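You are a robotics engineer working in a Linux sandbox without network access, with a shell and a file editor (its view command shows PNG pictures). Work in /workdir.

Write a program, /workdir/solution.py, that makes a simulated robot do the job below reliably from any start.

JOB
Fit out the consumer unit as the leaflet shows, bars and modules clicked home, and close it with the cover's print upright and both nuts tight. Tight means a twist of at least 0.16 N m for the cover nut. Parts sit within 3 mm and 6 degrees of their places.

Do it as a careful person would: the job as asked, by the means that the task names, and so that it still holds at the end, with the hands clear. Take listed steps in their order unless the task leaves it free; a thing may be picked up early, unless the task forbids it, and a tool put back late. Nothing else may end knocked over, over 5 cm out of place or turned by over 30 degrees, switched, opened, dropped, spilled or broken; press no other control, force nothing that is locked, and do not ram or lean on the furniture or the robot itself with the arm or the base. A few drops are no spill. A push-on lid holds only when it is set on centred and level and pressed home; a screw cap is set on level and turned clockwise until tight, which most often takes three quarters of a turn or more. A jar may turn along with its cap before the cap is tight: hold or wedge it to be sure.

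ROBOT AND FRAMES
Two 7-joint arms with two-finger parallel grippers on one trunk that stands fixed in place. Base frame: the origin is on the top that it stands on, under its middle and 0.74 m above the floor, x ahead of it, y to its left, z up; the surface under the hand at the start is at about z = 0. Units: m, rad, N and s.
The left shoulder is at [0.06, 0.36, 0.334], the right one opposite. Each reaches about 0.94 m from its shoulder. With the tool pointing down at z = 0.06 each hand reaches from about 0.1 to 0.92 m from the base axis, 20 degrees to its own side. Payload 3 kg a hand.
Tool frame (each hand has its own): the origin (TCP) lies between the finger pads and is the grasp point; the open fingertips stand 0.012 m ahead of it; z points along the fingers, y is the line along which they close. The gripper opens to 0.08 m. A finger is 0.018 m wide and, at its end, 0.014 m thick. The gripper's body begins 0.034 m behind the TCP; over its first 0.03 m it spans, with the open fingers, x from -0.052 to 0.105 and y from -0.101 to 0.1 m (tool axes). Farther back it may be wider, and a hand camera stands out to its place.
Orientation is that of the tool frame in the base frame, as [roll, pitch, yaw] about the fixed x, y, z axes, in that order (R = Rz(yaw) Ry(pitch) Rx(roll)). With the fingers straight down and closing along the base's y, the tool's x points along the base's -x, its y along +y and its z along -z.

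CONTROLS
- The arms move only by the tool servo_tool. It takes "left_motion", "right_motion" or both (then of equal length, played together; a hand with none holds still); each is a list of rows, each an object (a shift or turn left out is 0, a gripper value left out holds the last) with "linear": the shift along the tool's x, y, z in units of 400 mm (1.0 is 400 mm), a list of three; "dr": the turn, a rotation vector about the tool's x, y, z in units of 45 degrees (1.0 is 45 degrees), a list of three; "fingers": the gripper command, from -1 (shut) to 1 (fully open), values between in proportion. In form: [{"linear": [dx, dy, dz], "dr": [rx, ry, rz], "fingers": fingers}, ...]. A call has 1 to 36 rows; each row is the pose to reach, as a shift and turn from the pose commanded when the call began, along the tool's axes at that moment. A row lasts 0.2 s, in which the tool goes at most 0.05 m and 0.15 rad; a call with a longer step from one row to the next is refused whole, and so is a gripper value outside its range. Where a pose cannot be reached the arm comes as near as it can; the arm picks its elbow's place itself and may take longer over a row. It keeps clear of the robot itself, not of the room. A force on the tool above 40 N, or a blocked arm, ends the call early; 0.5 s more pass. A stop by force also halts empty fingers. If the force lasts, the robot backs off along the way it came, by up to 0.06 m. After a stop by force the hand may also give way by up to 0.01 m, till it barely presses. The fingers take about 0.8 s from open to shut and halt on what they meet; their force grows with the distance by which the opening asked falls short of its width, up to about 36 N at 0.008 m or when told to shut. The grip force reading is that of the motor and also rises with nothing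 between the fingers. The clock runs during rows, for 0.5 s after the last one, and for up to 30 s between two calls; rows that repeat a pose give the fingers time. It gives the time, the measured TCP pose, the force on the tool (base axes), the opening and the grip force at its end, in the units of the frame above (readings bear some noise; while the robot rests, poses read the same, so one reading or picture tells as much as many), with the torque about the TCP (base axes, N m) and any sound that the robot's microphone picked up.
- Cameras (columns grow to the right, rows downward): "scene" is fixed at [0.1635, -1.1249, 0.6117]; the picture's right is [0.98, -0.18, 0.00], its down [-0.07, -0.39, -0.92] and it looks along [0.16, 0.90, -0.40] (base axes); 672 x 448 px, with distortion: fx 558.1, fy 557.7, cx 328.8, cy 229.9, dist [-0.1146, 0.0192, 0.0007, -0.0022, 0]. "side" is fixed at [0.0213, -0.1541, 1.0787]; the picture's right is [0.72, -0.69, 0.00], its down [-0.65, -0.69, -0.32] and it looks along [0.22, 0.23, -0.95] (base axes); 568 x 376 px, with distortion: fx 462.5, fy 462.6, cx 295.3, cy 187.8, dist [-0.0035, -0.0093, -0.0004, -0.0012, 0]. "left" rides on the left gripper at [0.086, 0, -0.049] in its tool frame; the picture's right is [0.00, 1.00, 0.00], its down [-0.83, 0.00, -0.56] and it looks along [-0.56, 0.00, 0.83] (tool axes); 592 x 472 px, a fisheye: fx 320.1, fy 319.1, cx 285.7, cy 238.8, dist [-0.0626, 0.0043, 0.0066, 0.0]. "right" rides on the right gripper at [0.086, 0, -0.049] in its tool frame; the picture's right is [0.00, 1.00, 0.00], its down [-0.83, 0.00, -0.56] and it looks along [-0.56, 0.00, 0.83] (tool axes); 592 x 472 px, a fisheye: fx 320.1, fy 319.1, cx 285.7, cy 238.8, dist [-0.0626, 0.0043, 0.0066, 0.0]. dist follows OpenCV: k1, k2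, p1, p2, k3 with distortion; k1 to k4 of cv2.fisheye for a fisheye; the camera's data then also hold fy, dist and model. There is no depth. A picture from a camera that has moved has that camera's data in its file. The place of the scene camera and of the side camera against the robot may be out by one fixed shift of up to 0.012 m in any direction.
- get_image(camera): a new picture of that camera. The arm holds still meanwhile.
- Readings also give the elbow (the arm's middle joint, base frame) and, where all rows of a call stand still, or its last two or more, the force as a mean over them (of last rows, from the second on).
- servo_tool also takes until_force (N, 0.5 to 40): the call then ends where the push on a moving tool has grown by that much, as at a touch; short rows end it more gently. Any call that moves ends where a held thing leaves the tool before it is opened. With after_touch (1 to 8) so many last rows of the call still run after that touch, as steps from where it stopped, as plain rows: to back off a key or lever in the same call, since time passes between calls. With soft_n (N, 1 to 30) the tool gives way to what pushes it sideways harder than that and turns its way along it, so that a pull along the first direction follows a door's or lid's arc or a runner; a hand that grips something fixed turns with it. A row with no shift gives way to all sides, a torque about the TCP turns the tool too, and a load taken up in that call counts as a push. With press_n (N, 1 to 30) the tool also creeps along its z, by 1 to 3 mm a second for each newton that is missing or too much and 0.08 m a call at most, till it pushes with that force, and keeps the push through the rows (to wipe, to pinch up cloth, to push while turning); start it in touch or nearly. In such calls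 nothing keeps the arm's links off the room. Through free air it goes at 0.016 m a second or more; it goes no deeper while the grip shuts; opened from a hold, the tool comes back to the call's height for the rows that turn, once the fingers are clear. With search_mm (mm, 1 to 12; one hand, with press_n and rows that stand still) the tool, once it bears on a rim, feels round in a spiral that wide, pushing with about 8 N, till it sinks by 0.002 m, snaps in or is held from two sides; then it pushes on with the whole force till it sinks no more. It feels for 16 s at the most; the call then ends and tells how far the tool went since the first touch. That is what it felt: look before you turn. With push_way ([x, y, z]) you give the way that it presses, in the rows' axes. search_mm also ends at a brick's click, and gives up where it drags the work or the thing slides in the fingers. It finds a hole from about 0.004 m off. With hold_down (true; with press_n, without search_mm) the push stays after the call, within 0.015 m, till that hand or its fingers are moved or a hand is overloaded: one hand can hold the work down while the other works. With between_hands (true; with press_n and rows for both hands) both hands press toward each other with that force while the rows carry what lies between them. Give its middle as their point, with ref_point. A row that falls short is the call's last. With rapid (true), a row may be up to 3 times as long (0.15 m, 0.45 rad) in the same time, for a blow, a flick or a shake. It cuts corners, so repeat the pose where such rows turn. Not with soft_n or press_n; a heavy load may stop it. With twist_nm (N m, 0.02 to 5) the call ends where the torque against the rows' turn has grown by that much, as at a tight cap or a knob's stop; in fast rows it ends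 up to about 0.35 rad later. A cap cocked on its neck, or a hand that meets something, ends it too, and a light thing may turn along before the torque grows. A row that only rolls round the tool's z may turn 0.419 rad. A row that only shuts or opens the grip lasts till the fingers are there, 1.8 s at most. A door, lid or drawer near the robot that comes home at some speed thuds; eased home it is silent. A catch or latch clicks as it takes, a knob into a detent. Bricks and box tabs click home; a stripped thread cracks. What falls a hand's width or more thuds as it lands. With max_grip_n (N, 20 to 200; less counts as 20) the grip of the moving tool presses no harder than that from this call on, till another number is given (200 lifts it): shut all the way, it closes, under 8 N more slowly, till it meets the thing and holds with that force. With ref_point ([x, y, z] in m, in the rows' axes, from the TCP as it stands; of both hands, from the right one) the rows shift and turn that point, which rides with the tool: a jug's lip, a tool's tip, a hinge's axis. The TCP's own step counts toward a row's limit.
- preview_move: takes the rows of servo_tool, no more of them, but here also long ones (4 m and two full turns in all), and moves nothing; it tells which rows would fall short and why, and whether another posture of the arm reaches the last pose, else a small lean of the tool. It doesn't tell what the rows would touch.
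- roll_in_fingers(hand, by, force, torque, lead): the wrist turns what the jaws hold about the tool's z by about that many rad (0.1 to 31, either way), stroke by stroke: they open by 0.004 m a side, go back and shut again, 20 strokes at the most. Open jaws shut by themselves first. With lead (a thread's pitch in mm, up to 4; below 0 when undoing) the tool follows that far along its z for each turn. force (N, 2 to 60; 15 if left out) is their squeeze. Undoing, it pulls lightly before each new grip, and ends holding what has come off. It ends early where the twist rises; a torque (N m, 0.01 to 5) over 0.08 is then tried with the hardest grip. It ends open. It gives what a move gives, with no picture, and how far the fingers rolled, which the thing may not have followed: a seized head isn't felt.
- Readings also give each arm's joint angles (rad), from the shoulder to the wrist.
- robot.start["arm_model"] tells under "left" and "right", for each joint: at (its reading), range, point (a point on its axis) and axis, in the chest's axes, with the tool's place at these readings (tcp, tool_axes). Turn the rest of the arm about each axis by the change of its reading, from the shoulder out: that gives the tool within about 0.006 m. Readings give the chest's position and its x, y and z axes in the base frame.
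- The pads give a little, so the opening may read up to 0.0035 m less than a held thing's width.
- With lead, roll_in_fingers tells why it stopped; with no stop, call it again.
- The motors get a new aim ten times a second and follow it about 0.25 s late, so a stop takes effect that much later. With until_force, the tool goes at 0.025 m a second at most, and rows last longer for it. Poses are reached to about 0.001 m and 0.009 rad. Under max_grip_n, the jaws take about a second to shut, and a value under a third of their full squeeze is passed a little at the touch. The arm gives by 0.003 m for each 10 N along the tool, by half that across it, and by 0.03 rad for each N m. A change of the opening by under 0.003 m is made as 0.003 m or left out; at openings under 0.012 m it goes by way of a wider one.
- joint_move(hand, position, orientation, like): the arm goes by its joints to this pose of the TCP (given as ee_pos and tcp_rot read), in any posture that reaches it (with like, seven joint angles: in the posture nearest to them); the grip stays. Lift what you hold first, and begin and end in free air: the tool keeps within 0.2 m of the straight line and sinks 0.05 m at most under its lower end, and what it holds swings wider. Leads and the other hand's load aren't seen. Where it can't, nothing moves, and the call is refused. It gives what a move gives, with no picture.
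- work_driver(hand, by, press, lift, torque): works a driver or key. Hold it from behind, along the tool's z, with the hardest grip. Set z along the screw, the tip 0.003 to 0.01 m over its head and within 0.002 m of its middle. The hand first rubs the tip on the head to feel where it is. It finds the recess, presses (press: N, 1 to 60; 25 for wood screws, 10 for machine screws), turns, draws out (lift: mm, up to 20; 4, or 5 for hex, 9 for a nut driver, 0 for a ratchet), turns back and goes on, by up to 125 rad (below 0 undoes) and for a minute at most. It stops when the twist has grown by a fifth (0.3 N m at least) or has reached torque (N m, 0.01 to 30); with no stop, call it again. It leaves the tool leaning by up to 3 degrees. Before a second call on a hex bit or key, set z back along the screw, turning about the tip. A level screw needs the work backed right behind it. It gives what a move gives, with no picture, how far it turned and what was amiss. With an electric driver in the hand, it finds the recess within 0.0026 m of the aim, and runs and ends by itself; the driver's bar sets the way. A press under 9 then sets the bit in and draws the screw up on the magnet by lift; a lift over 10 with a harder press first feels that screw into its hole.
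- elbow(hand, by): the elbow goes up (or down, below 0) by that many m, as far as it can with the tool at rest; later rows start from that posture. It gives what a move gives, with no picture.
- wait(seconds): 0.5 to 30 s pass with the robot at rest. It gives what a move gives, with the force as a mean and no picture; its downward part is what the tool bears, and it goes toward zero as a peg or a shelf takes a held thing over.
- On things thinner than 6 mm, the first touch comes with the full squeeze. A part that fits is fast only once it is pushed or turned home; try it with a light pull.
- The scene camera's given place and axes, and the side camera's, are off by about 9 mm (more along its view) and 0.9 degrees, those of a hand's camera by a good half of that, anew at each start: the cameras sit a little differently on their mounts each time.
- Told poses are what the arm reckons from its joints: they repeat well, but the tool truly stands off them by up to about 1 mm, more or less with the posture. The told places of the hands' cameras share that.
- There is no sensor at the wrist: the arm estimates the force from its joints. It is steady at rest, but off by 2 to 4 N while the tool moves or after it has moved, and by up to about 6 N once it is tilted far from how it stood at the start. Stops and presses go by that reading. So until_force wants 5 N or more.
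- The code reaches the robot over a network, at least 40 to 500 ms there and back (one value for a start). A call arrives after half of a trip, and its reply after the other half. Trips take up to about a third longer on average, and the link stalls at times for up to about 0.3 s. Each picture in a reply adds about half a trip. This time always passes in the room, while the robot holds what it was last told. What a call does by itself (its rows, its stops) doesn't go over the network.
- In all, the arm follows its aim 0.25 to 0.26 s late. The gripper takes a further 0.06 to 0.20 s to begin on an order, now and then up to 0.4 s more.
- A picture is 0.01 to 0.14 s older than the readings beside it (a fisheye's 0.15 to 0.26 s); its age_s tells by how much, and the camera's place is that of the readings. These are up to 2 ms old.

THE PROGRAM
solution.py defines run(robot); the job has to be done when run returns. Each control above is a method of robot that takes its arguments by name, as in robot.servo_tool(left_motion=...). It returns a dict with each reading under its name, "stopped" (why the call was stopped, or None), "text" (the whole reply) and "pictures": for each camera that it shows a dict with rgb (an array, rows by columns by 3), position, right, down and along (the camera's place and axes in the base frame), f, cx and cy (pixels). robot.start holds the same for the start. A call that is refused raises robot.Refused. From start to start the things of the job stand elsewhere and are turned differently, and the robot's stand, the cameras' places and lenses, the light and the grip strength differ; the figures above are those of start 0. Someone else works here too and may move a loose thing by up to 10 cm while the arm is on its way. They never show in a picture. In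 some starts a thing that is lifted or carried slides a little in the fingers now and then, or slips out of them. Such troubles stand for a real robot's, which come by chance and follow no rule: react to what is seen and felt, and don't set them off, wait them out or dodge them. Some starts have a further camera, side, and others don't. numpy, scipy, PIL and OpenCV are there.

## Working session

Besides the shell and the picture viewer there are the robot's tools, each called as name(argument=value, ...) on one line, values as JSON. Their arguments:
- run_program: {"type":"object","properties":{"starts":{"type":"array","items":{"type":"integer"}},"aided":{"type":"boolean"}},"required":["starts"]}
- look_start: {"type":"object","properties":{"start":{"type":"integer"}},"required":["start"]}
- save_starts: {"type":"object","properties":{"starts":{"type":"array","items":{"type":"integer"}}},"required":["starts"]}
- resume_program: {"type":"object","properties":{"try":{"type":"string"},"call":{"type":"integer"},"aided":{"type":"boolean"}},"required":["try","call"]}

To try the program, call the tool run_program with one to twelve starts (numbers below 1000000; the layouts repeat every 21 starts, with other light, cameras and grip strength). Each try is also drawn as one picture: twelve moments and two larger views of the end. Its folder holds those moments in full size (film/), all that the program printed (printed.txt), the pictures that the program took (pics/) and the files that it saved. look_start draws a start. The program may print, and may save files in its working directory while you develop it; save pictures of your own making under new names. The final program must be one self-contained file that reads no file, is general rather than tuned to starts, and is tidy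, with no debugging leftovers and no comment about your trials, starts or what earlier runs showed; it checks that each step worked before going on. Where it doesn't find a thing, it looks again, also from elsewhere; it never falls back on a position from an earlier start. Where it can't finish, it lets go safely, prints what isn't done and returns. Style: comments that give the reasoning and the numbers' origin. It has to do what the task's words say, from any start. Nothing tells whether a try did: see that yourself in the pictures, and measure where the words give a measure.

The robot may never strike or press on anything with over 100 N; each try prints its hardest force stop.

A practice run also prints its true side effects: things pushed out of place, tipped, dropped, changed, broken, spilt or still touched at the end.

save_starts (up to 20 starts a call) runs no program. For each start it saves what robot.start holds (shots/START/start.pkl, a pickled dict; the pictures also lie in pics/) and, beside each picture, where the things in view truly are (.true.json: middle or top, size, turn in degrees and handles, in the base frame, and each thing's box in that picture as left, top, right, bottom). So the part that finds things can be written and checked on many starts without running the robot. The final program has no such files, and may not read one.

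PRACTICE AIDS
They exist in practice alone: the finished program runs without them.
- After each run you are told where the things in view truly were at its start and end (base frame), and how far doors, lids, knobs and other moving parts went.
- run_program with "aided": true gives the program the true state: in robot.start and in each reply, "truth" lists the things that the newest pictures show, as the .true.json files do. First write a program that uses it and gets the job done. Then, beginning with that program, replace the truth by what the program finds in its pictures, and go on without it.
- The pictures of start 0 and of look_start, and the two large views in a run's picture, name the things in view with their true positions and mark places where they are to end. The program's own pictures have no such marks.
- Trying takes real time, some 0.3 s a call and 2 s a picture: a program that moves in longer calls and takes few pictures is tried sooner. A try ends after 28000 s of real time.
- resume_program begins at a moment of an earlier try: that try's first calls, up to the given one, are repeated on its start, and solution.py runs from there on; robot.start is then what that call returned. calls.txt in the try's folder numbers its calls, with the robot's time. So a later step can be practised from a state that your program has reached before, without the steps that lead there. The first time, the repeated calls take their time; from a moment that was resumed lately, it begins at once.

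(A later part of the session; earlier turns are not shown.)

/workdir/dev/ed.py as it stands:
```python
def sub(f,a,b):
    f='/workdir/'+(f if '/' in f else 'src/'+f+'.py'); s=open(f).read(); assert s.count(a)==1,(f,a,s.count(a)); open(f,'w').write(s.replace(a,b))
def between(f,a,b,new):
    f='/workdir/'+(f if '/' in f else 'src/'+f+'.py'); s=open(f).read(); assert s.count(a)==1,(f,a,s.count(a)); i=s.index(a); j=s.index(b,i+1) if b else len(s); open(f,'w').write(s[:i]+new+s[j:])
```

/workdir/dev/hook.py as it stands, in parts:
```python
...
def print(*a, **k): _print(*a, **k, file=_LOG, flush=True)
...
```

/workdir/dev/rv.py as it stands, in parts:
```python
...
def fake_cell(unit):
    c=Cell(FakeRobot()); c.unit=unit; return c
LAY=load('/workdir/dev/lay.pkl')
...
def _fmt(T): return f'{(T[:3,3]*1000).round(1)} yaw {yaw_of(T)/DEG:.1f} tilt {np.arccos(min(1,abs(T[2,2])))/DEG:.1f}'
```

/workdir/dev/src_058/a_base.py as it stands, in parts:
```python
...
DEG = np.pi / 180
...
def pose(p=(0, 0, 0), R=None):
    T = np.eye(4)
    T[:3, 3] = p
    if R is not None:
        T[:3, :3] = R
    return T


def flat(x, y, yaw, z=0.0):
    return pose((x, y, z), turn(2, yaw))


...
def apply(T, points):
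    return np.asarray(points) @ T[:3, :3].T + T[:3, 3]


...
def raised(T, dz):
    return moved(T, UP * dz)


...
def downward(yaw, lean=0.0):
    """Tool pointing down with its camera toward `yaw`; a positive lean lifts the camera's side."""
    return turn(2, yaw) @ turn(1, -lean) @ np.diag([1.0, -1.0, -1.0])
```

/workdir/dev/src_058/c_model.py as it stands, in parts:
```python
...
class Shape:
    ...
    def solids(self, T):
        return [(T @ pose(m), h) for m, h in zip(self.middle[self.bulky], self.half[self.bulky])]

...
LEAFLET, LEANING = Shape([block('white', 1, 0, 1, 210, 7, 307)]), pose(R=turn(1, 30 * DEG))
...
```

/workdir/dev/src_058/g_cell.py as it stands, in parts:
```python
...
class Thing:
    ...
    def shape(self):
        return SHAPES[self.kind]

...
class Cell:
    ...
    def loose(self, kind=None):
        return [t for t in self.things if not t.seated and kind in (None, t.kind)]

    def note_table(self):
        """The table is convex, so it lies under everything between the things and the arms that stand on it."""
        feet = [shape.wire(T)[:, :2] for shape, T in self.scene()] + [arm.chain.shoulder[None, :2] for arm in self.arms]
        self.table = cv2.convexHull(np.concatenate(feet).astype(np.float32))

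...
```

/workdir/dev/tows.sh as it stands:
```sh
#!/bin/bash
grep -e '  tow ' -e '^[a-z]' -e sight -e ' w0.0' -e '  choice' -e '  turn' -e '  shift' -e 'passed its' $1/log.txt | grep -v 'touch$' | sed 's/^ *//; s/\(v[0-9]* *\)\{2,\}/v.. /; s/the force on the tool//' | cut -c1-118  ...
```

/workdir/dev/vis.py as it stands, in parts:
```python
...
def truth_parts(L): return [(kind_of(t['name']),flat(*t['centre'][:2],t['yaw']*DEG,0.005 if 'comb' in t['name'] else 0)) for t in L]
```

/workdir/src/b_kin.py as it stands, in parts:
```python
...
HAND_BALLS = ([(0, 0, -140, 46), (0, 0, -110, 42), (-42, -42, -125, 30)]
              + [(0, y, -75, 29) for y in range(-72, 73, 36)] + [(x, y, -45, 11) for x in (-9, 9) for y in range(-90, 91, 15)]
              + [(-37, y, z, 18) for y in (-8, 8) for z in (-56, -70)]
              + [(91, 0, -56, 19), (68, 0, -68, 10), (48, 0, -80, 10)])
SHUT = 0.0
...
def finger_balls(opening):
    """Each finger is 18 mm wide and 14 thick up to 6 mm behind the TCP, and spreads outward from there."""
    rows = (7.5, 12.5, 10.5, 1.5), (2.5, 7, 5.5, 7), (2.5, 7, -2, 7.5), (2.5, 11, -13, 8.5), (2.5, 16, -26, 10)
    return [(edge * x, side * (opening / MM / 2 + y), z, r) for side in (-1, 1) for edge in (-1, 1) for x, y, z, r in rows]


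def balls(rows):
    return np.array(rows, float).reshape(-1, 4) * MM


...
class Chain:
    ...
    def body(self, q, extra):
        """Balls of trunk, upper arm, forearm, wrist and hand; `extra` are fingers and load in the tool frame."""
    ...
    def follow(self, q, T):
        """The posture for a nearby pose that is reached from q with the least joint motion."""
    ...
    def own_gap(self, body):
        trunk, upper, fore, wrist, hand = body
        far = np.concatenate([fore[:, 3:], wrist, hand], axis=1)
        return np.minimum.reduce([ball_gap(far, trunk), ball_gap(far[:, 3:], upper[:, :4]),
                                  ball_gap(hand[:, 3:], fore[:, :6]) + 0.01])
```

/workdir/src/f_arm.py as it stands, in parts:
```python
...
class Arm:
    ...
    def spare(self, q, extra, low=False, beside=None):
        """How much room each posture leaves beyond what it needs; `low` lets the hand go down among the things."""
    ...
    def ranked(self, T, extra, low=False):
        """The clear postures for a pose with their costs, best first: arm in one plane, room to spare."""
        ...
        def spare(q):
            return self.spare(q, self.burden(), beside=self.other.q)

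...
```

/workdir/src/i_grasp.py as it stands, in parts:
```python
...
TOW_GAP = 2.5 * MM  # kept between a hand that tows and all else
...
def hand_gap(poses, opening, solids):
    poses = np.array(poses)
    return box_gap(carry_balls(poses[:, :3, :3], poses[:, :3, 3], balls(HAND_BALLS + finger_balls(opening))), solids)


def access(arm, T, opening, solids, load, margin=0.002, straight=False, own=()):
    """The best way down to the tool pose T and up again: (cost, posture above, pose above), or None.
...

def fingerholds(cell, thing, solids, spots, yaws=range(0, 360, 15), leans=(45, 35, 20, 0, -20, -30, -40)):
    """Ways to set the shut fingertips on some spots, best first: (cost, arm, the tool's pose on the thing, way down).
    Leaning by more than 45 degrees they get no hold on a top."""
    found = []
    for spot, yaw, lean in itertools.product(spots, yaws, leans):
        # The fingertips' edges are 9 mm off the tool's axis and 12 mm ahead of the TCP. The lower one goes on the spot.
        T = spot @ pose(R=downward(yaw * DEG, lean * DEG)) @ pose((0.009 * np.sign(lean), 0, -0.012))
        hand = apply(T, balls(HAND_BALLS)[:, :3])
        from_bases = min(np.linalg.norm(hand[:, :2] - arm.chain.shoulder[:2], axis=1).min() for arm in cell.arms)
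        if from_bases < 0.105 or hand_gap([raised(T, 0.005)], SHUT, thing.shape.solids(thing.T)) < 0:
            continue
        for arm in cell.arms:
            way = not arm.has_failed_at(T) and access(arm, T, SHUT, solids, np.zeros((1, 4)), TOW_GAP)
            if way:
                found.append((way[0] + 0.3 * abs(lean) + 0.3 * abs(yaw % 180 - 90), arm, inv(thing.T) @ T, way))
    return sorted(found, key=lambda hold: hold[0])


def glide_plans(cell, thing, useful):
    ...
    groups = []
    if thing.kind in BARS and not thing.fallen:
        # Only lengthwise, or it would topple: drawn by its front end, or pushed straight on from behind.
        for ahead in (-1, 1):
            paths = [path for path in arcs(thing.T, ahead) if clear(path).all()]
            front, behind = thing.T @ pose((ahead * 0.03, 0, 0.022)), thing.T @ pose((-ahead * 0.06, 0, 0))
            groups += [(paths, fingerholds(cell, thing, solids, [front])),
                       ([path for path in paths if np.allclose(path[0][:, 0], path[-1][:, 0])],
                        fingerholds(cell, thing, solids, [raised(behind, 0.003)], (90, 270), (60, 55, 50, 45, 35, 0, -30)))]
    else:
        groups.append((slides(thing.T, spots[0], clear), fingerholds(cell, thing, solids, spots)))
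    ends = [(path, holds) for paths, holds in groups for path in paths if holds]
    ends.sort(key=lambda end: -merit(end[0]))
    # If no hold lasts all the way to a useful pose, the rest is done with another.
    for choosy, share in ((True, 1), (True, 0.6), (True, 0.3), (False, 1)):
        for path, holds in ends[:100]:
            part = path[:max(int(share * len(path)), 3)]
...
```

```bash
cd /workdir; cat src/a_base.py src/b_kin.py src/g_cell.py
```

```text
import collections
import contextlib
import functools
import itertools

import cv2
import numpy as np
from scipy.ndimage import gaussian_filter1d
from scipy.optimize import least_squares
from scipy.spatial.transform import Rotation

MM = 0.001
DEG = np.pi / 180
UP = np.array([0.0, 0.0, 1.0])


class Trouble(Exception):
    """A step did not work; the caller may try it again another way."""


class Hopeless(Exception):
    """Trying again has been of no use."""


class NoWay(Trouble):
    """An arm cannot get to a posture; nothing has been touched."""


# ---------------------------------------------------------------- poses (4 x 4 matrices)

def turn(axis, angle):
    """Rotation matrices about x, y or z (0, 1, 2) for any array of angles."""
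    angle = np.asarray(angle, float)
    i, j = (axis + 1) % 3, (axis + 2) % 3
    R = np.zeros(angle.shape + (3, 3))
    R[..., axis, axis] = 1
    R[..., i, i] = R[..., j, j] = np.cos(angle)
    R[..., j, i] = np.sin(angle)
    R[..., i, j] = -R[..., j, i]
    return R


def pose(p=(0, 0, 0), R=None):
    T = np.eye(4)
    T[:3, 3] = p
    if R is not None:
        T[:3, :3] = R
    return T


def flat(x, y, yaw, z=0.0):
    return pose((x, y, z), turn(2, yaw))


def twist(v):
    """The pose for a shift v[:3] and a rotation vector v[3:]."""
    return pose(v[:3], cv2.Rodrigues(np.array(v[3:6], float))[0])


def untwist(T):
    return np.r_[T[:3, 3], Rotation.from_matrix(T[:3, :3]).as_rotvec()]


def inv(T):
    return pose(-T[:3, :3].T @ T[:3, 3], T[:3, :3].T)


def apply(T, points):
    return np.asarray(points) @ T[:3, :3].T + T[:3, 3]


def moved(T, shift):
    return pose(T[:3, 3] + shift, T[:3, :3])


def raised(T, dz):
    return moved(T, UP * dz)


def yaw_of(T):
    return np.arctan2(T[1, 0], T[0, 0])


def wrap(angle, period=2 * np.pi):
    return (angle + period / 2) % period - period / 2


def downward(yaw, lean=0.0):
    """Tool pointing down with its camera toward `yaw`; a positive lean lifts the camera's side."""
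    return turn(2, yaw) @ turn(1, -lean) @ np.diag([1.0, -1.0, -1.0])


# ---------------------------------------------------------------- kinematics and clearance

# Link lengths, as the distances between the axes in robot.start["arm_model"].
UPPER, FORE, CRANK, WRIST, REACH = 0.316, 0.384, 0.0825, 0.088, 0.2072

# Balls (x, y, z, radius in mm) that fill the right arm's links; the left arm is its mirror image.
BASE_BALLS = [(-50, y, -300, 75) for y in (-25, 25)] + [(0, 0, z, 82 if z < -280 else 65) for z in range(-320, -90, 35)]
SHOULDER_BALLS = [(0, -15, -95, 60), (0, -40, -50, 60), (0, -70, 0, 60), (0, 0, 0, 60), (0, 70, 0, 60)]
UPPER_BALLS = [(0, 0, 70, 72), (0, 0, 130, 62), (0, 0, 185, 60), (0, 0, 235, 60), (40, 25, 275, 60),
               (82, 55, 316, 56), (82, -55, 316, 56)]
FORE_BALLS = [(0, 0, -330, 68), (0, 0, -270, 60), (0, 0, -220, 58), (0, 45, -170, 45), (0, 80, -120, 35),
              (0, 80, -65, 42), (0, 80, 0, 50), (0, 0, 0, 50)]
WRIST_BALLS = [(-45, -15, 0, 55), (-88, 0, -38, 47), (-88, 0, 15, 47)]
# The hand, in the tool frame: flange and its button, body, the box on -x, the camera on its stalk.
HAND_BALLS = ([(0, 0, -140, 46), (0, 0, -110, 42), (-42, -42, -125, 30)]
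              + [(0, y, -75, 29) for y in range(-72, 73, 36)] + [(x, y, -45, 11) for x in (-9, 9) for y in range(-90, 91, 15)]
              + [(-37, y, z, 18) for y in (-8, 8) for z in (-56, -70)]
              + [(91, 0, -56, 19), (68, 0, -68, 10), (48, 0, -80, 10)])
SHUT = 0.0
OPEN = 0.08


def finger_balls(opening):
    """Each finger is 18 mm wide and 14 thick up to 6 mm behind the TCP, and spreads outward from there."""
    rows = (7.5, 12.5, 10.5, 1.5), (2.5, 7, 5.5, 7), (2.5, 7, -2, 7.5), (2.5, 11, -13, 8.5), (2.5, 16, -26, 10)
    return [(edge * x, side * (opening / MM / 2 + y), z, r) for side in (-1, 1) for edge in (-1, 1) for x, y, z, r in rows]


def balls(rows):
    return np.array(rows, float).reshape(-1, 4) * MM


def carry_balls(R, origin, local):
    """Local balls riding on frames (R, origin) -> array [frame, ball, 4]."""
    centres = np.einsum('nij,kj->nki', R, local[:, :3]) + origin[:, None]
    return np.concatenate([centres, np.broadcast_to(local[:, 3:], centres.shape[:2] + (1,))], axis=2)


def ball_gap(a, b):
    """Smallest gap between two sets of balls, for each leading index."""
    apart = np.linalg.norm(a[..., :, None, :3] - b[..., None, :, :3], axis=-1)
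    return (apart - a[..., :, None, 3] - b[..., None, :, 3]).min(axis=(-1, -2))


def box_gap(spheres, solids):
    """Smallest gap between balls and a list of boxes (pose of the middle, half sizes), for each leading index."""
    poses, halves = np.array([s[0] for s in solids]), np.array([s[1] for s in solids])
    local = (spheres[..., None, :, :3] - poses[:, None, :3, 3]) @ poses[:, :3, :3]
    out = np.abs(local) - halves[:, None]
    apart = np.linalg.norm(np.maximum(out, 0), axis=-1) + np.minimum(out.max(axis=-1), 0)
    return (apart - spheres[..., None, :, 3]).min(axis=(-1, -2))


def solid(T, x0, x1, y0, y1, z0, z1):
    """A box given by its bounds in mm in the frame T."""
    low, high = np.array([x0, y0, z0]) * MM, np.array([x1, y1, z1]) * MM
    return T @ pose((low + high) / 2), (high - low) / 2


class Chain:
    """One arm's geometry. The joints turn about z, y, z, y, z, y, z of the stretched, upright arm."""

    def __init__(self, start, side):
        model = start['arm_model'][side]
        self.limits = np.array(model['range'])
        self.shoulder = np.array(start['chest position']) + model['point'][0]
        self.mirror = np.array([1.0, 1.0 if side == 'right' else -1.0, 1.0])

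    def frames(self, q):
        """Axes and origins of shoulder, upper arm, forearm, wrist and tool, before mirroring."""
        R1 = turn(2, q[:, 0])
        R3 = R1 @ turn(1, q[:, 1]) @ turn(2, q[:, 2])
        R4 = R3 @ turn(1, q[:, 3])
        R5 = R4 @ turn(2, q[:, 4])
        R6 = R5 @ turn(1, q[:, 5])
        wrist = R3 @ [CRANK, 0, UPPER] + R4 @ [-CRANK, 0, FORE]
        zero = np.zeros_like(wrist)
        return (R1, zero), (R3, zero), (R5, wrist), (R6, wrist), (R6 @ turn(2, q[:, 6]), wrist + R6 @ [-WRIST, 0, REACH])

    def tool(self, q):
        R, p = self.frames(np.array([q]))[-1]
        return pose(p[0] * self.mirror + self.shoulder, R[0] * np.outer(self.mirror, self.mirror))

    def body(self, q, extra):
        """Balls of trunk, upper arm, forearm, wrist and hand; `extra` are fingers and load in the tool frame."""
        frames = self.frames(q)
        hand = np.r_[balls(HAND_BALLS), extra * np.r_[self.mirror, 1]]
        still = np.broadcast_to(np.eye(3), frames[0][0].shape), frames[0][1]
        local = [balls(b) for b in (BASE_BALLS, SHOULDER_BALLS, UPPER_BALLS, FORE_BALLS, WRIST_BALLS)] + [hand]
        parts = [carry_balls(*f, b) * np.r_[self.mirror, 1] + np.r_[self.shoulder, 0]
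                 for f, b in zip((still,) + frames, local)]
        return [np.concatenate(parts[:2], axis=1)] + parts[2:]

    def postures(self, T, count=72):
        """All postures that reach T, in closed form, for `count` angles of the last joint."""
        R = T[:3, :3] * np.outer(self.mirror, self.mirror)
        hub = (T[:3, 3] - self.shoulder) * self.mirror - REACH * R[:, 2]
        q7 = np.arange(count) * 2 * np.pi / count - np.arctan2(hub @ R[:, 1], hub @ R[:, 0])
        R6 = R @ turn(2, -q7)
        v = np.einsum('nij,ni->nj', R6, hub + WRIST * R6[:, :, 0])
        a, b = np.hypot(CRANK, UPPER), np.hypot(CRANK, FORE)
        with np.errstate(invalid='ignore'):
            bend = np.arccos(((v * v).sum(1) - a * a - b * b) / (2 * a * b))
            q4 = np.arctan2(CRANK, UPPER) + np.arctan2(CRANK, FORE) + bend
            v4 = turn(1, -q4) @ [CRANK, 0, UPPER] + [-CRANK, 0, FORE]
            swing = np.arcsin(-v[:, 1] / v4[:, 0])
        found = []
        for q5 in (swing, np.pi - swing):
            q6 = np.arctan2(v4[:, 0] * np.cos(q5), v4[:, 2]) - np.arctan2(v[:, 0], v[:, 2])
            R3 = R6 @ turn(1, -q6) @ turn(2, -q5) @ turn(1, -q4)
            for s in (1, -1):
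                found.append(np.c_[np.arctan2(s * R3[:, 1, 2], s * R3[:, 0, 2]), s * np.arccos(np.clip(R3[:, 2, 2], -1, 1)),
                                   np.arctan2(s * R3[:, 2, 1], -s * R3[:, 2, 0]), q4, q5, q6, q7])
        middle = self.limits.mean(axis=1)
        q = np.concatenate(found)
        q = wrap(q[np.isfinite(q).all(axis=1)] - middle) + middle
        return q[self.slack(q) > 0]

    def follow(self, q, T):
        """The posture for a nearby pose that is reached from q with the least joint motion."""
        for _ in range(3):
            R, p = self.frames(q + np.r_[np.zeros((1, 7)), 1e-5 * np.eye(7)])[-1]
            slopes = np.c_[p[1:] - p[0], 0.2 * Rotation.from_matrix(R[1:] @ R[0].T).as_rotvec()].T / 1e-5
            spin = Rotation.from_matrix(T[:3, :3] * np.outer(self.mirror, self.mirror) @ R[0].T).as_rotvec()
            miss = np.r_[(T[:3, 3] - self.shoulder) * self.mirror - p[0], 0.2 * spin]
            q = q + slopes.T @ np.linalg.solve(slopes @ slopes.T + 1e-5 * np.eye(6), miss)
        return q

    def slack(self, q):
        """How far the joint nearest to its end is from it."""
        return np.minimum(q - self.limits[:, 0], self.limits[:, 1] - q).min(axis=-1)

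    def own_gap(self, body):
        trunk, upper, fore, wrist, hand = body
        far = np.concatenate([fore[:, 3:], wrist, hand], axis=1)
        return np.minimum.reduce([ball_gap(far, trunk), ball_gap(far[:, 3:], upper[:, :4]),
                                  ball_gap(hand[:, 3:], fore[:, :6]) + 0.01])


# ---------------------------------------------------------------- the work place

# How many times a thing that lies on each of the FACES must be turned over before it can be fitted. The jaws cannot
# span a bar or the comb lengthwise, so from their side these go by way of standing on end; the comb is taken from there.
TURNINGS = {**dict.fromkeys(MODULES + ['inlet', 'nut'], (0, 1, 1, 1, 1, 2)), **dict.fromkeys(BARS, (0, 1, 1, 2, 2, 2)),
            'comb': (0, 0, 0, 1, 1, 1), 'cover': (0, 9, 9, 9, 9, 9)}
LOOSE_TOP = 75  # mm: the height of the modules
PATIENCE = 8000  # s: four times what the job takes


def face_of(shape, T):
    """Which of the FACES a shape at T lies on, on the table or in the comb's holder; None if it leans or lies higher."""
    face = (FACES[:, 2] @ T[2, :3]).argmax()
    level = FACES[face, 2] @ T[2, :3] > np.cos(5 * DEG)
    return face if level and apply(T, shape.centre)[2] - np.abs(FACES[face, 2]) @ shape.size / 2 < 6.5 * MM else None


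def laid_flat(shape, T):
    """The pose in which a shape near T lies on the table, on its lowest face. Only its holder keeps the comb upright."""
    R = FACES[(FACES[:, 2] @ T[2, :3]).argmax()]
    floor = HOLDER_FLOOR * MM if shape is SHAPES['comb'] and R[2, 2] > 0.5 else 0.0
    return flat(*apply(T, shape.centre)[:2], yaw_of(T @ pose(R=R.T)), floor) @ shape.resting(R)


class Thing:
    def __init__(self, kind, T):
        self.kind, self.T = kind, T
        self.seated, self.tries = kind == 'holder', 0

    @property
    def shape(self):
        return SHAPES[self.kind]

    @property
    def fallen(self):
        """The cover can be taken by its handles wherever it lies."""
        face = face_of(self.shape, self.T)
        return not self.seated and self.kind != 'cover' and (face is None or TURNINGS[self.kind][face] > 0)


class Cell:
    """The robot and what it knows of the things before it."""

    def __init__(self, robot):
        self.robot, self.stopped, self.clock = robot, None, 0.0
        self.clicks = 0  # how many catches hold: each snaps as it takes and pops as it lets go
        self.arms = self.left, self.right = Arm(self, 'left'), Arm(self, 'right')
        self.unit = self.leaflet = self.table = None
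        self.things, self.lost = [], []
        self.goals = {}  # where the next thing of each kind is to go

    def call(self, control, **arguments):
        try:
            reply = getattr(self.robot, control)(**arguments)
        except self.robot.Refused as refusal:
            raise Trouble(f'{control} was refused: {refusal}')
        for arm in self.arms:
            arm.note(reply)
        self.stopped, self.clock = reply['stopped'], reply['clock']
        return self.listen(reply)

    def listen(self, reply):
        sounds = str(reply.get('heard'))
        self.clicks += sounds.count('snap') - sounds.count('pop')
        return reply

    def clipped(self):
        """The seated things that should have clicked."""
        return [t for t in self.things if t.seated and t.kind in MODULES + BARS]

    def lose(self, thing):
        self.things.remove(thing)
        self.lost.append(thing)

    def loose(self, kind=None):
        return [t for t in self.things if not t.seated and kind in (None, t.kind)]

    def note_table(self):
        """The table is convex, so it lies under everything between the things and the arms that stand on it."""
        feet = [shape.wire(T)[:, :2] for shape, T in self.scene()] + [arm.chain.shoulder[None, :2] for arm in self.arms]
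        self.table = cv2.convexHull(np.concatenate(feet).astype(np.float32))

    def furniture(self):
        """Table, wall, the mast between the arms, the leaflet's stand, and the corners beyond the table's ends, where
        the room's posts stand. Until the unit and the leaflet have been measured, all room that they may take is kept."""
        fixed = [solid(WORLD, -300, 900, -900, 900, -100, 0), solid(WORLD, 750, 900, -900, 900, 0, 1500),
                 solid(WORLD, -200, 85, -55, 55, 0, 150), solid(WORLD, -400, 20, -45, 45, 0, 1500)]
        y, doubt = (0, 110) if self.unit is None else (self.unit[1, 3], 0)
        if self.leaflet is None:
            stand = [solid(pose((0.48, y, 0)) @ LEANING, 0, 250, -290 - doubt, 290 + doubt, -30, 345)]
        else:  # only at its foot, where what slides off it comes to lie, may the fingers go close
            stand = [solid(self.leaflet, -2, 160, -213, 213, -30, 320), solid(self.leaflet, -9, 160, -220, 220, 45, 320)]
        return fixed + stand + [solid(pose((0, y, 0)), 590, 900, -1200, doubt - TABLE_END - 10, 0, 1500),
                                solid(pose((0, y, 0)), 590, 900, TABLE_END + 10 - doubt, 1200, 0, 1500)]

    def heaps(self):
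        """Boxes round all things: the loose ones' height everywhere, any that stand on end, the unit with its cover."""
        top = LOOSE_TOP if len(self.clipped()) < len(ROW + BARS) else SHAPES['cover'].size[2] / MM + 2
        boxes = [solid(WORLD, -300, 900, -900, 900, -100, top)]
        boxes += [box for box in (t.shape.bounds(t.T) for t in self.loose() if t not in (self.left.load, self.right.load))
                  if box[0][2, 3] + np.abs(box[0][2, :3]) @ box[1] > top * MM]
        return boxes if self.unit is None else boxes + [solid(self.unit, -150, 150, -95, 95, 0, 102)]

    def scene(self, without=None):
        """What the pictures should show, as (shape, pose)."""
        things = [(t.shape, t.T) for t in self.things if t is not without]
        return things if self.unit is None or without == 'unit' else things + [(SHAPES['unit'], self.unit)]

    def backdrop(self):
        """The scene, and as hidden what has no model: the leaflet, the mast and the arms' bases."""
        bases = [block('hidden', *arm.chain.shoulder[:2] / MM - (20, 0), 105, 105, 0, 330, True) for arm in self.arms]
        boxes = [(Shape([block('hidden', 0, 0, *half[:2] / MM, -half[2] / MM, half[2] / MM)]), T)
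                 for T, half in self.furniture()[1:-2]]
        return self.scene() + [(Shape(bases), WORLD)] + boxes

    def solids(self, without=None):
        return self.furniture() + [s for shape, T in self.scene(without) for s in shape.solids(T)]
```

```bash
cd /workdir; cat dev/rv.py; cat src/f_arm.py
```

```text
exec(open("/workdir/dev/vis.py").read())
def RV(run,n,cal=None):
    d=load(f'{run}/v{n:03d}.pkl'); p=dict(d['pic'],rgb=cv2.imread(f'{run}/v{n:03d}.png')[...,::-1])
    m,w=cal[d['side']] if cal else (d['mount'],d['white'])
    v=View(p,d['tool'],d['opening'],m,w); v.d=d; return v
def R(k): return sorted(glob.glob(f'/workdir/runs/{k:03d}_*'))[0]
class FakeRobot:
    start=load('/workdir/shots/0/start.pkl')
def fake_cell(unit):
    c=Cell(FakeRobot()); c.unit=unit; return c
LAY=load('/workdir/dev/lay.pkl')
SURV={0:'runs/010_start0',**{s:f'runs/011_start{s}' for s in (1,3,4,5,6,7,8,9,10,12,17)}}
def survey_views(s):
    cal=load(SURV[s]+'/cal.pkl'); return cal['unit'],[RV(SURV[s],n,cal) for n in list(range(6,12))+list(range(17,23))]
def cell_at(run, n):
    d=load(f'{run}/v{n:03d}.pkl'); st=load(f'{run}/ck_survey.pkl')
    class Rb: start=st['start']
    c=Cell(Rb()); c.unit,c.leaflet,c.table=d['unit'],d['leaflet'],st['table']
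    for k,T,s in d['things']:
        t=Thing(k,T); t.seated=s; c.things.append(t)
    for a in c.arms: a.q=PARKED.copy()
    return c
def _fmt(T): return f'{(T[:3,3]*1000).round(1)} yaw {yaw_of(T)/DEG:.1f} tilt {np.arccos(min(1,abs(T[2,2])))/DEG:.1f}'


# ---------------------------------------------------------------- moving an arm

PARKED = np.array([-1.4, -0.3, 0.0, 1.9, 0.0, 1.54, 0.0])  # high up and swung out to its own side
SELF_GAP = 0.027  # the robot itself refuses to come nearer than about 25 mm to its own body
ROOM_GAP, TRAVEL_GAP = 0.012, 0.024  # kept from the room in slow and in fast moves
TOUCH = 8  # N: twice the error of the force reading while the arm moves
WORLD = np.eye(4)


class Arm:
    def __init__(self, cell, side):
        self.cell, self.side, self.chain = cell, side, Chain(cell.robot.start, side)
        self.mount, self.white = np.eye(4), np.full(3, 150.0)
        self.load = self.held = self.width = None  # the thing in the fingers, its pose in the tool frame, their opening
        self.failures = []  # tool poses at which a grasp did not work
        self.note(cell.robot.start)
        self.aim = self.tool

    def note(self, reply):
        self.q = np.array(reply[self.side + '_joint angles'])
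        self.tool = pose(reply[self.side + '_ee_pos'], Rotation.from_euler('xyz', reply[self.side + '_tcp_rot']).as_matrix())
        self.force = np.array(reply[self.side + '_ft_force'])
        self.torque = np.array(reply[self.side + '_ft_torque'])
        self.opening = reply[self.side + '_gripper_width']

    @property
    def other(self):
        return next(arm for arm in self.cell.arms if arm is not self)

    def look(self):
        """A picture at rest; the fisheye's pictures are up to 0.26 s old, so the arm first waits."""
        self.cell.call('wait', seconds=0.5)
        picture = self.cell.listen(self.cell.robot.get_image(camera=self.side))['pictures'][self.side]
        return View(picture, self.tool, self.opening, self.mount, self.white)

    # ----- planning

    def burden(self):
        fingers = balls(finger_balls(self.opening))
        return fingers if self.load is None else np.r_[fingers, self.load.shape.wire(self.held)]

    def spare(self, q, extra, low=False, beside=None):
        """How much room each posture leaves beyond what it needs; `low` lets the hand go down among the things."""
        body = self.chain.body(q, extra)
        if beside is None:
            beside = PARKED if self.other.load is None else self.other.q
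        neighbour = np.concatenate(self.other.chain.body(np.array([beside]), balls(finger_balls(OPEN))), axis=1)
        moving = np.concatenate(body[1:4] if low else body[1:], axis=1)
        room = self.cell.furniture() + self.cell.heaps()
        return np.minimum.reduce([self.chain.own_gap(body) - SELF_GAP, 0.2 * (self.chain.slack(q) - 0.04),
                                  ball_gap(np.concatenate(body[1:], axis=1), neighbour) - SELF_GAP,
                                  box_gap(moving, room) - (ROOM_GAP if low else TRAVEL_GAP)])

    def ranked(self, T, extra, low=False):
        """The clear postures for a pose with their costs, best first: arm in one plane, room to spare."""
        q = self.chain.postures(T)
        if not len(q):
            return []
        spare = self.spare(q, extra, low)
        cost = 8 * (np.abs(q[:, 2]) + np.abs(q[:, 4])) + 3 * np.abs(q[:, 6]) + 800 * np.clip(0.02 - spare, 0, 1)
        cost += 15 * (np.abs(q[:, 4]) > np.pi / 2)  # a wrist turned over takes a wide swing to turn back
        return [(cost[i], q[i]) for i in np.argsort(cost) if spare[i] > 0]

    def clear_along(self, q, poses, opening):
        """For each of some low poses in turn, whether the arm gets there from q with room to spare."""
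        for T in poses:
            q = self.chain.follow(self.chain.follow(q, T), T)
            yield self.spare(q[None], balls(finger_balls(opening)), low=True)[0] > 0

    def route(self, goal):
        """Postures up to `goal` between which the joints can move straight, by trees grown from both ends."""
        def spare(q):
            return self.spare(q, self.burden(), beside=self.other.q)

        def joined(a, b):
            """Clear, or at least no more cramped than at its ends."""
            line = np.linspace(a, b, 6 * int(np.abs(a - b).max() / 0.18) + 7)
            return all(room.min() > min(0, room[0], room[-1]) - 0.001 for room in map(spare, (line[::6], line)))

        def length(path):
            return np.linalg.norm(np.diff(path, axis=0) * [2, 2, 2, 2, 1, 1, 0.5], axis=1).sum()

        def shortened(path):
            last = next(i for i in range(len(path) - 1, 0, -1) if i == 1 or joined(path[0], path[i]))
            return [path[last]] + (shortened(path[last:]) if last < len(path) - 1 else [])

        def grow(tree, via):
            """A path of the tree to `via`, or None; then the tree may still get a little nearer, as out of a nook."""
            paths = sorted(tree, key=lambda path: length([path[-1], via]))[:4]
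            for path in sorted(paths, key=lambda path: length(path + [via])):
                if joined(path[-1], via):
                    tree.append(path + [via])
                    return tree[-1]
            path = paths[dice.integers(len(paths))]
            steps = np.r_[path[-1] + 0.1 * (via - path[-1]) + dice.normal(size=(30, 7)) * 0.15, path[-1:]]
            step = steps[np.minimum(spare(steps), 0.005).argmax()]
            if joined(path[-1], step):
                tree.append(path + [step])
            return None

        if joined(self.q, goal):
            return [goal]
        dice, trees = np.random.default_rng(), ([[self.q]], [[goal]])
        for scatter in np.linspace(0.15, 1.2, 15):
            vias = self.q + (goal - self.q) * dice.random((150, 1)) + dice.normal(size=(150, 7)) * scatter
            vias = vias[spare(vias) > 0.005]
            for via in sorted(vias, key=lambda q: length([self.q, q, goal]))[:20]:
                out, back = (grow(tree, via) for tree in trees)
                if out and back:
                    return shortened(out + back[-2::-1])
        raise NoWay(f'the {self.side} arm has no clear way')

    # ----- moving

    def travel(self, goal):
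        """Through free air to a posture. Legs that bow much, or that the robot refuses, are cut in two."""
        ahead = self.route(goal)
        for _ in range(200):
            q = ahead[0]
            line = np.array([self.chain.tool(p)[:3, 3] for p in np.linspace(self.q, q, 9)])
            bow = np.linalg.norm(line - np.linspace(line[0], line[-1], 9), axis=1).max()
            if bow < 0.12 and line[:, 2].min() > line[[0, -1], 2].min() - 0.03 and self.swing(q):
                ahead.pop(0)
            elif np.abs(q - self.q).max() > 0.15:
                ahead.insert(0, (self.q + q) / 2)
            else:
                break
            if not ahead:
                return
        raise NoWay(f'the {self.side} arm refuses to go on')

    def swing(self, q):
        T = self.chain.tool(q)
        try:
            self.cell.call('joint_move', hand=self.side, position=T[:3, 3].tolist(), like=q.tolist(),
                           orientation=Rotation.from_matrix(T[:3, :3]).as_euler('xyz').tolist())
        except Trouble:
            return False
        self.aim = T
        self.check_arrival(0.008)
        return True

    def check_arrival(self, within):
        miss = untwist(inv(self.aim) @ self.tool)
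        if self.cell.stopped or np.linalg.norm(miss[:3]) > within or np.linalg.norm(miss[3:]) > 0.05:
            self.aim = self.tool
            raise Trouble(self.cell.stopped or f'the {self.side} hand did not get where it was sent')

    def travel_to(self, T):
        options = self.ranked(T, self.burden())
        if not options:
            raise Trouble(f'the {self.side} arm cannot reach a pose')
        self.travel(min(options, key=lambda o: o[0] + 3 * np.abs(o[1] - self.q).sum())[1])

    def park(self):
        if np.abs(self.q - PARKED).max() > 0.15:
            self.travel(PARKED)

    def take_over(self):
        """Only one arm works at a time; the other is parked well out of its way."""
        self.other.park()

    def row(self, T, opening=None):
        change = untwist(inv(self.aim) @ T)
        row = {'linear': (change[:3] / 0.4).tolist(), 'dr': (change[3:] / (45 * DEG)).tolist()}
        return row if opening is None else {**row, 'fingers': float(np.clip(opening / 0.04 - 1, -1, 1))}

    def reaches(self, poses):
        reply = self.cell.robot.preview_move(**{self.side + '_motion': [self.row(T) for T in poses]})
        return 'fall short' not in self.cell.listen(reply)['text']

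    def play(self, poses, opening=None, **options):
        """One row for each pose, in calls of 36. Returns why the robot stopped on the way, or None."""
        for first in range(0, len(poses), 36):
            part = poses[first:first + 36]
            self.cell.call('servo_tool', **{self.side + '_motion': [self.row(T, opening) for T in part]}, **options)
            self.aim = self.tool if self.cell.stopped else part[-1]
            if self.cell.stopped:
                break
        return self.cell.stopped

    def go(self, T, step=0.02, turn_step=0.1, **options):
        """Straight to a pose, at most `step` a row."""
        change = untwist(inv(self.aim) @ T)
        count = int(max(np.linalg.norm(change[:3]) / step, np.linalg.norm(change[3:]) / turn_step)) + 1
        return self.play([self.aim @ twist(change * i / count) for i in range(1, count + 1)], **options)

    def move(self, T, **options):
        """As go, where nothing should be in the way."""
        self.go(T, **options)
        self.check_arrival(0.003)

    def descend(self, T):
        """As move, but among the things: so slowly that an unforeseen touch does no harm."""
        self.move(T, step=0.005, until_force=2 * TOUCH)

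    def touch(self, T, step):
        """Gently down toward a pose till something bears. Friction can feign that, but hardly twice at one height."""
        before = np.inf
        for _ in range(4):
            if not self.go(T, step=step, until_force=TOUCH - 2) or before - self.tool[2, 3] < 0.5 * MM:
                break
            before = self.tool[2, 3]

    def grip(self, opening):
        """The jolt of a touch can stop the call and halt the fingers; then they are told again."""
        for _ in range(3):
            if not self.go(self.aim, opening=opening):
                break

    def has_failed_at(self, T):
        return any(np.abs(untwist(inv(P) @ T) / ([0.012] * 3 + [0.15] * 3)).max() < 1 for P in self.failures)
```

```bash
cd /workdir; cat > dev/t87.py <<'EOF'
exec(open("dev/rv.py").read())
s=7
L=LAY[s]; uy=[t for t in L if 'comb' in t['name']][0]['centre'][1]+0.27; U=flat(0.36,uy,-np.pi/2)
c=fake_cell(U); c.things=[Thing(k,T) for k,T in truth_parts(L)]; c.things+=[Thing('holder',t.T) for t in c.things if t.kind=='comb']
c.leaflet=flat(0.503,uy-0.015,(-1)**s*0.087)@LEANING; c.note_table()
for t in c.things: print(t.kind,_fmt(t.T))
thing=c.loose('earth')[0]; solids=c.solids(without=thing)
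for ahead in (-1,1):
    behind=raised(thing.T@pose((-ahead*0.06,0,0)),0.003)
    print('ahead',ahead,behind[:3,3])
    for yaw,lean in itertools.product(range(0,360,15),(60,55,50,45,35,0,-30)):
        T = behind @ pose(R=downward(yaw * DEG, lean * DEG)) @ pose((0.009 * np.sign(lean), 0, -0.012))
        hand = apply(T, balls(HAND_BALLS)[:, :3])
        fb = min(np.linalg.norm(hand[:, :2] - arm.chain.shoulder[:2], axis=1).min() for arm in c.arms)
        own=hand_gap([raised(T, 0.005)], SHUT, thing.shape.solids(thing.T))
        g=hand_gap([T],SHUT,solids)
        if fb>0.105 and g>TOW_GAP:
            r=[(len(a.ranked(T,balls(finger_balls(0)),low=True)), bool(access(a,T,SHUT,solids,np.zeros((1,4)),TOW_GAP))) for a in c.arms]
            if r[0][0] or r[1][0]: print(yaw,lean,f'fb {fb:.3f} own {own:.4f} gap {g:.4f}',r)
EOF
python3 dev/t87.py
```

```text
inlet [165.  20.   0.] yaw -55.0 tilt 0.0
inlet [211.  28.   0.] yaw -93.0 tilt 0.0
comb [ 485. -220.    5.] yaw -90.0 tilt 0.0
cover [391. 407.   0.] yaw -87.0 tilt 0.0
neutral [257. 255.   0.] yaw -105.0 tilt 0.0
earth [173. 373.   0.] yaw -80.0 tilt 0.0
red [ 386. -303.    0.] yaw -86.0 tilt 0.0
yellow [ 394. -146.    0.] yaw -67.0 tilt 0.0
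purple [ 226. -309.    0.] yaw -93.0 tilt 0.0
blue [195. -93.   0.] yaw -121.0 tilt 0.0
blue [ 285. -349.    0.] yaw -89.0 tilt 0.0
black [ 146. -228.    0.] yaw -110.0 tilt 0.0
green [ 251. -397.    0.] yaw -95.0 tilt 0.0
green [ 250. -205.    0.] yaw -85.0 tilt 0.0
orange [ 406. -249.    0.] yaw -76.0 tilt 0.0
blank [ 408. -355.    0.] yaw -91.0 tilt 0.0
holder [ 485. -220.    5.] yaw -90.0 tilt 0.0
ahead -1 [0.1834 0.3139 0.003 ]Traceback (most recent call last):
  File "/workdir/dev/t87.py", line 19, in <module>
    if r[0][0] or r[1][0]: print(yaw,lean,f'fb {fb:.3f} own {own:.4f} gap {g:.4f}',r)
                                                            ^^^^^^^^^
TypeError: unsupported format string passed to numpy.ndarray.__format__
```

```bash
cd /workdir; ls runs | tail -30; dev/tows.sh runs/058_start1015 40
```

```text
048_start40
049_start38
049_start39
050_start106
050_start20
050_start213
050_start322
050_start425
050_start534
052_start425
053_start425
054_start534
055_start534
056_start534
057_start534
058_start1011
058_start1012
058_start1013
058_start1014
058_start1015
058_start1016
058_start1017
058_start1018
059_start1018
060_start0
060_start1014
060_start1015
060_start1018
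060_start12
060_start3
choice right cost 21 q [ 1.1  0.5  0.1  1.8 -0.1  0.8  0. ] [257.6 254.9  16.7] yaw -104.8 tilt 0.0 
v23   sight neutral 0.99 -1.0 0.2 0.0 0 0 -1
v26   sight earth 1.00 -0.5 1.1 0.0 0 -0 2
tow left [183.6 342.8  36.1] yaw 175.3 tilt 55.0 -> [205.3 321.2  36.1] yaw -162.2 tilt 55.0 
v27   sight earth 0.62 -13.9 10.9 0.0 0 -0 -354
tow left [195.3 333.6  36.9] yaw -167.5 tilt 45.0 -> [212.7 308.7  36.9] yaw -152.5 tilt 45.0 
v28   sight earth 0.40 -8.7 -11.2 -0.0 -0 0 -238
earth: the earth is no longer in its place
v70   sight earth 1.00 0.5 0.7 -0.0 0 -0 -7
tow right [183.9 342.7  36.2] yaw 175.4 tilt 55.0 -> [208.  299.6  36.2] yaw -168.0 tilt 55.0 
earth: the right arm refuses to go on
earth: the right arm refuses to go on
v71   sight earth 0.90 -13.4 0.4 -0.0 -0 0 -79
tow right [202.4 299.9  31.9] yaw -52.5 tilt 12.0 -> [264.4 282.3  31.8] yaw -7.5 tilt 12.0 
choice right cost 50 q [0.6 0.8 0.7 1.7 0.1 0.8 1.5] [225.1 294.9  19.4] yaw 157.5 tilt 30.0 
v72   sight earth 0.09 -3.0 2.9 0.0 0 0 256
earth: the earth is no longer in its place
v83   sight earth 0.91 -0.8 -1.8 -0.0 0 -0 34
tow right [202.3 300.3  31.7] yaw -50.5 tilt 12.0 -> [264.8 284.9  31.7] yaw -5.5 tilt 12.0 
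choice right cost 50 q [0.6 0.8 0.7 1.7 0.  0.8 1.5] [225.3 296.   19.4] yaw 159.4 tilt 30.0 
v84   sight earth 0.09 -6.7 1.0 -0.0 -0 -0 150
earth: the earth is no longer in its place
v96   sight earth 0.97 0.4 0.8 0.1 -0 0 3
tow right [199.6 298.2  31.7] yaw -67.2 tilt 12.0 -> [263.4 279.5  31.7] yaw -22.2 tilt 12.0 
v97   sight earth 0.89 0.2 0.1 -0.0 0 -0 15
tow right [194.3 310.3  36.7] yaw -51.3 tilt 30.0 -> [242.9 273.   36.7] yaw -21.3 tilt 30.0 
choice right cost 52 q [0.6 0.8 0.7 1.9 0.1 0.5 1.7] [219.8 290.   19.4] yaw 143.5 tilt 30.0 
v98   sight earth 1.00 0.1 -3.4 0.0 -0 0 -84
choice right cost 11 q [ 1.2  0.  -0.   2.7 -0.   0.4 -0.3] [210.7  28.2  23. ] yaw -92.5 tilt 0.0 
v101   sight inlet 0.96 0.2 0.2 0.1 0 -0 -13
choice left cost 31 q [ 1.3  0.1 -0.1  2.5  0.2  1.1  0.2] [164.8  19.3  26. ] yaw 127.3 tilt 30.0 
v105   sight inlet 0.88 0.7 0.2 -0.0 0 -0 -35
choice right cost 16 q [ 0.2 -0.3 -0.   2.9 -0.   0.5 -1.5] [ 386.2 -304.1   59.4] yaw -85.7 tilt 0.0 
v109   sight red 0.97 -0.3 0.0 -0.3 0 0 5
choice right cost 14 q [ 0.6 -0.2 -0.   2.7 -0.   0.6 -1.4] [ 394.3 -147.2   59.5] yaw -66.5 tilt 0.0 
v112   sight yellow 0.92 0.0 0.1 -0.0 -0 -0 1
shift purple left cost 60 [ 226.6 -309.7   62.5] yaw -93.3 tilt 30.0 [ 375. -175.    0.] yaw -89.9 tilt 0.0 
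v115   sight purple 0.88 -1.0 0.0 -0.2 0 0 -3
shift purple left cost 67 [ 226.7 -307.3   62.3] yaw -93.5 tilt 45.0 [ 350. -175.    0.] yaw -119.9 tilt 0.0 
v116   sight purple 0.99 -0.1 -0.0 -0.2 0 -0 4
```

```bash
cd /workdir; sed -i 's/own=hand_gap(\(.*\))$/own=hand_gap(\1)[0]/; s/g=hand_gap(\[T\],SHUT,solids)$/g=hand_gap([T],SHUT,solids)[0]/' dev/t87.py; python3 dev/t87.py; grep -n "BARS\|neutral" src/c_model.py
```

```text
inlet [165.  20.   0.] yaw -55.0 tilt 0.0
inlet [211.  28.   0.] yaw -93.0 tilt 0.0
comb [ 485. -220.    5.] yaw -90.0 tilt 0.0
cover [391. 407.   0.] yaw -87.0 tilt 0.0
neutral [257. 255.   0.] yaw -105.0 tilt 0.0
earth [173. 373.   0.] yaw -80.0 tilt 0.0
red [ 386. -303.    0.] yaw -86.0 tilt 0.0
yellow [ 394. -146.    0.] yaw -67.0 tilt 0.0
purple [ 226. -309.    0.] yaw -93.0 tilt 0.0
blue [195. -93.   0.] yaw -121.0 tilt 0.0
blue [ 285. -349.    0.] yaw -89.0 tilt 0.0
black [ 146. -228.    0.] yaw -110.0 tilt 0.0
green [ 251. -397.    0.] yaw -95.0 tilt 0.0
green [ 250. -205.    0.] yaw -85.0 tilt 0.0
orange [ 406. -249.    0.] yaw -76.0 tilt 0.0
blank [ 408. -355.    0.] yaw -91.0 tilt 0.0
holder [ 485. -220.    5.] yaw -90.0 tilt 0.0
ahead -1 [0.1834 0.3139 0.003 ]
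270 45 fb 0.113 own 0.0030 gap 0.0036 [(26, True), (12, True)]
285 45 fb 0.117 own 0.0032 gap 0.0036 [(15, True), (7, True)]
ahead 1 [0.1626 0.4321 0.003 ]
315 50 fb 0.114 own 0.0030 gap 0.0036 [(39, True), (0, False)]
330 50 fb 0.116 own 0.0044 gap 0.0036 [(39, True), (0, False)]
170:MODULES, BARS = list(dict(ROW)), ['neutral', 'earth']
173:    unit=unit_shape(), cover=cover_shape(), neutral=bar_shape('blue', 'navy'), earth=bar_shape('green', 'moss'),
```

```bash
cd /workdir; grep -n -A8 "def bar_shape" src/c_model.py; python3 - <<'EOF'
exec(open('/workdir/dev/ed.py').read())
sub('i_grasp',"""def fingerholds(cell, thing, solids, spots, yaws=range(0, 360, 15), leans=(45, 35, 20, 0, -20, -30, -40)):""","""def fingerholds(cell, thing, solids, spots, leans=(45, 35, 20, 0, -20, -30, -40)):""")
sub('i_grasp',"itertools.product(spots, yaws, leans)","itertools.product(spots, range(0, 360, 15), leans)")
sub('i_grasp',"[raised(behind, 0.003)], (90, 270), (60, 55, 50, 45, 35, 0, -30))","[raised(behind, 0.003)], (60, 55, 50, 45, 35, 0, -30))")
EOF
time python3 dev/t86.py 7 6 16
```

```text
152:def bar_shape(colour, shaded):
153-    """The ledge beside the brass lies in its shade."""
154-    return Shape([block(colour, 0, 0, 43, 7, 0, 14), patch(shaded, 0, 0, 43, 7, 14.05, edges=False),
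155-                  block('brass', 0, 0, 40, 4, 14, 22)])
156-
157-
158-def cover_shape():
159-    blocks = [patch('yellow', -100, -68, 7, 7, COVER_TOP + 0.2, True, False)]
160-    for s in (-1, 1):Traceback (most recent call last):
  File "/workdir/dev/t86.py", line 21, in <module>
    try: a=fetch(c,k); t=a.load; a.load=None
           ~~~~~^^^^^
  File "/workdir/src/j_handle.py", line 330, in fetch
    raise Trouble(f'no hand can get at the {kind}')
Trouble: no hand can get at the earth

During handling of the above exception, another exception occurred:

Traceback (most recent call last):
  File "/workdir/dev/t86.py", line 22, in <module>
    except Trouble as e: line.append(f'FAIL {e}'); t=c.loose(k)[0]
                                                     ~~~~~~~~~~^^^
IndexError: list index out of range

real	0m7.715s
user	0m7.710s
sys	0m0.200s
```

```bash
cd /workdir; cat > dev/t88.py <<'EOF'
exec(open("dev/rv.py").read())
s=7
L=LAY[s]; uy=[t for t in L if 'comb' in t['name']][0]['centre'][1]+0.27; U=flat(0.36,uy,-np.pi/2)
c=fake_cell(U); c.things=[Thing(k,T) for k,T in truth_parts(L)]; c.things+=[Thing('holder',t.T) for t in c.things if t.kind=='comb']
c.leaflet=flat(0.503,uy-0.015,(-1)**s*0.087)@LEANING; c.note_table()
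c.things.remove(c.loose('neutral')[0])
thing=c.loose('earth')[0]; solids=c.solids(without=thing)
print('uy',uy)
for ahead in (-1,1):
    behind=raised(thing.T@pose((-ahead*0.06,0,0)),0.003)
    holds=fingerholds(c,thing,solids,[behind],(65,60,55,50,45,35,0,-30))
    for cost,arm,G,way in holds:
        q=way[1]; out=[]
        for d in np.arange(0,0.13,0.01):
            T=thing.T@pose((ahead*d,0,0))@G
            q=arm.chain.follow(arm.chain.follow(q,T),T)
            b=arm.chain.body(q[None],balls(finger_balls(0)))
            out.append(f'{arm.spare(q[None],balls(finger_balls(0)),low=True)[0]*1000:.0f}/{arm.chain.own_gap(b)[0]*1000:.0f}/{hand_gap([T],0,solids)[0]*1000:.0f}')
        print(ahead,arm.side,round(cost),_fmt(G),' '.join(out))
EOF
python3 dev/t88.py
```

```text
uy 0.05000000000000002
-1 left 34 [61.7  3.  17.6] yaw -120.0 tilt 50.0 7/36/4 4/31/4 -0/27/4 -4/23/4 -6/21/4 -9/18/4 -11/16/4 -11/16/4 -11/16/4 -10/17/4 -8/19/4 -11/16/4 -15/12/4
-1 left 36 [60.   2.1 17.8] yaw -90.0 tilt 45.0 2/29/4 -4/23/4 -9/18/4 -13/14/4 -16/11/4 -19/8/4 -20/7/4 -20/7/4 -19/8/4 -17/10/4 -14/13/4 -10/17/4 -6/21/4
-1 right 41 [60.   2.1 17.8] yaw -90.0 tilt 45.0 2/133/4 -4/133/4 -9/132/4 -13/131/4 -16/129/4 -18/127/4 -63/121/4 -23/132/4 -23/149/4 -6375/68/4 -6211/-75/4 -7096/117/4 -6319/143/4
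-1 left 44 [59.5  2.  17.8] yaw -75.0 tilt 45.0 0/27/4 0/27/4 -5/22/4 -10/17/4 -14/13/4 -17/10/3 -19/8/4 -19/8/4 -19/8/4 -18/9/4 -15/12/4 -12/15/4 -8/19/4
-1 right 46 [59.5  2.  17.8] yaw -75.0 tilt 45.0 0/112/4 -3/111/4 -4/123/4 -5/122/4 -38/104/4 -13/155/3 -124/90/4 -163/87/4 -20/112/4 -30/136/4 -611/133/4 -1653/-41/4 -5666/38/4
-1 right 51 [61.7  3.  17.6] yaw -120.0 tilt 50.0 1/150/4 4/150/4 -0/150/4 -4/151/4 -6/151/4 -9/151/4 -11/152/4 -11/152/4 -11/153/4 -10/154/4 -8/151/4 -11/149/4 -15/144/4
1 left 45 [-62.4   2.4  17.6] yaw -45.0 tilt 50.0 2/29/4 -3/24/4 -6/21/4 -9/18/4 -11/16/4 -12/15/4 -12/15/4 -19/8/3 -26/1/2 -32/-5/2 -37/-10/1 -42/-15/1 -45/-18/0
1 left 57 [-63.    1.7  17.6] yaw -30.0 tilt 50.0 0/27/4 -4/23/4 -8/19/4 -11/16/4 -20/7/4 -28/-1/4 -36/-9/4 -44/-17/4 -51/-24/4 -57/-30/4 -62/-35/4 -66/-39/4 -68/-41/4
```

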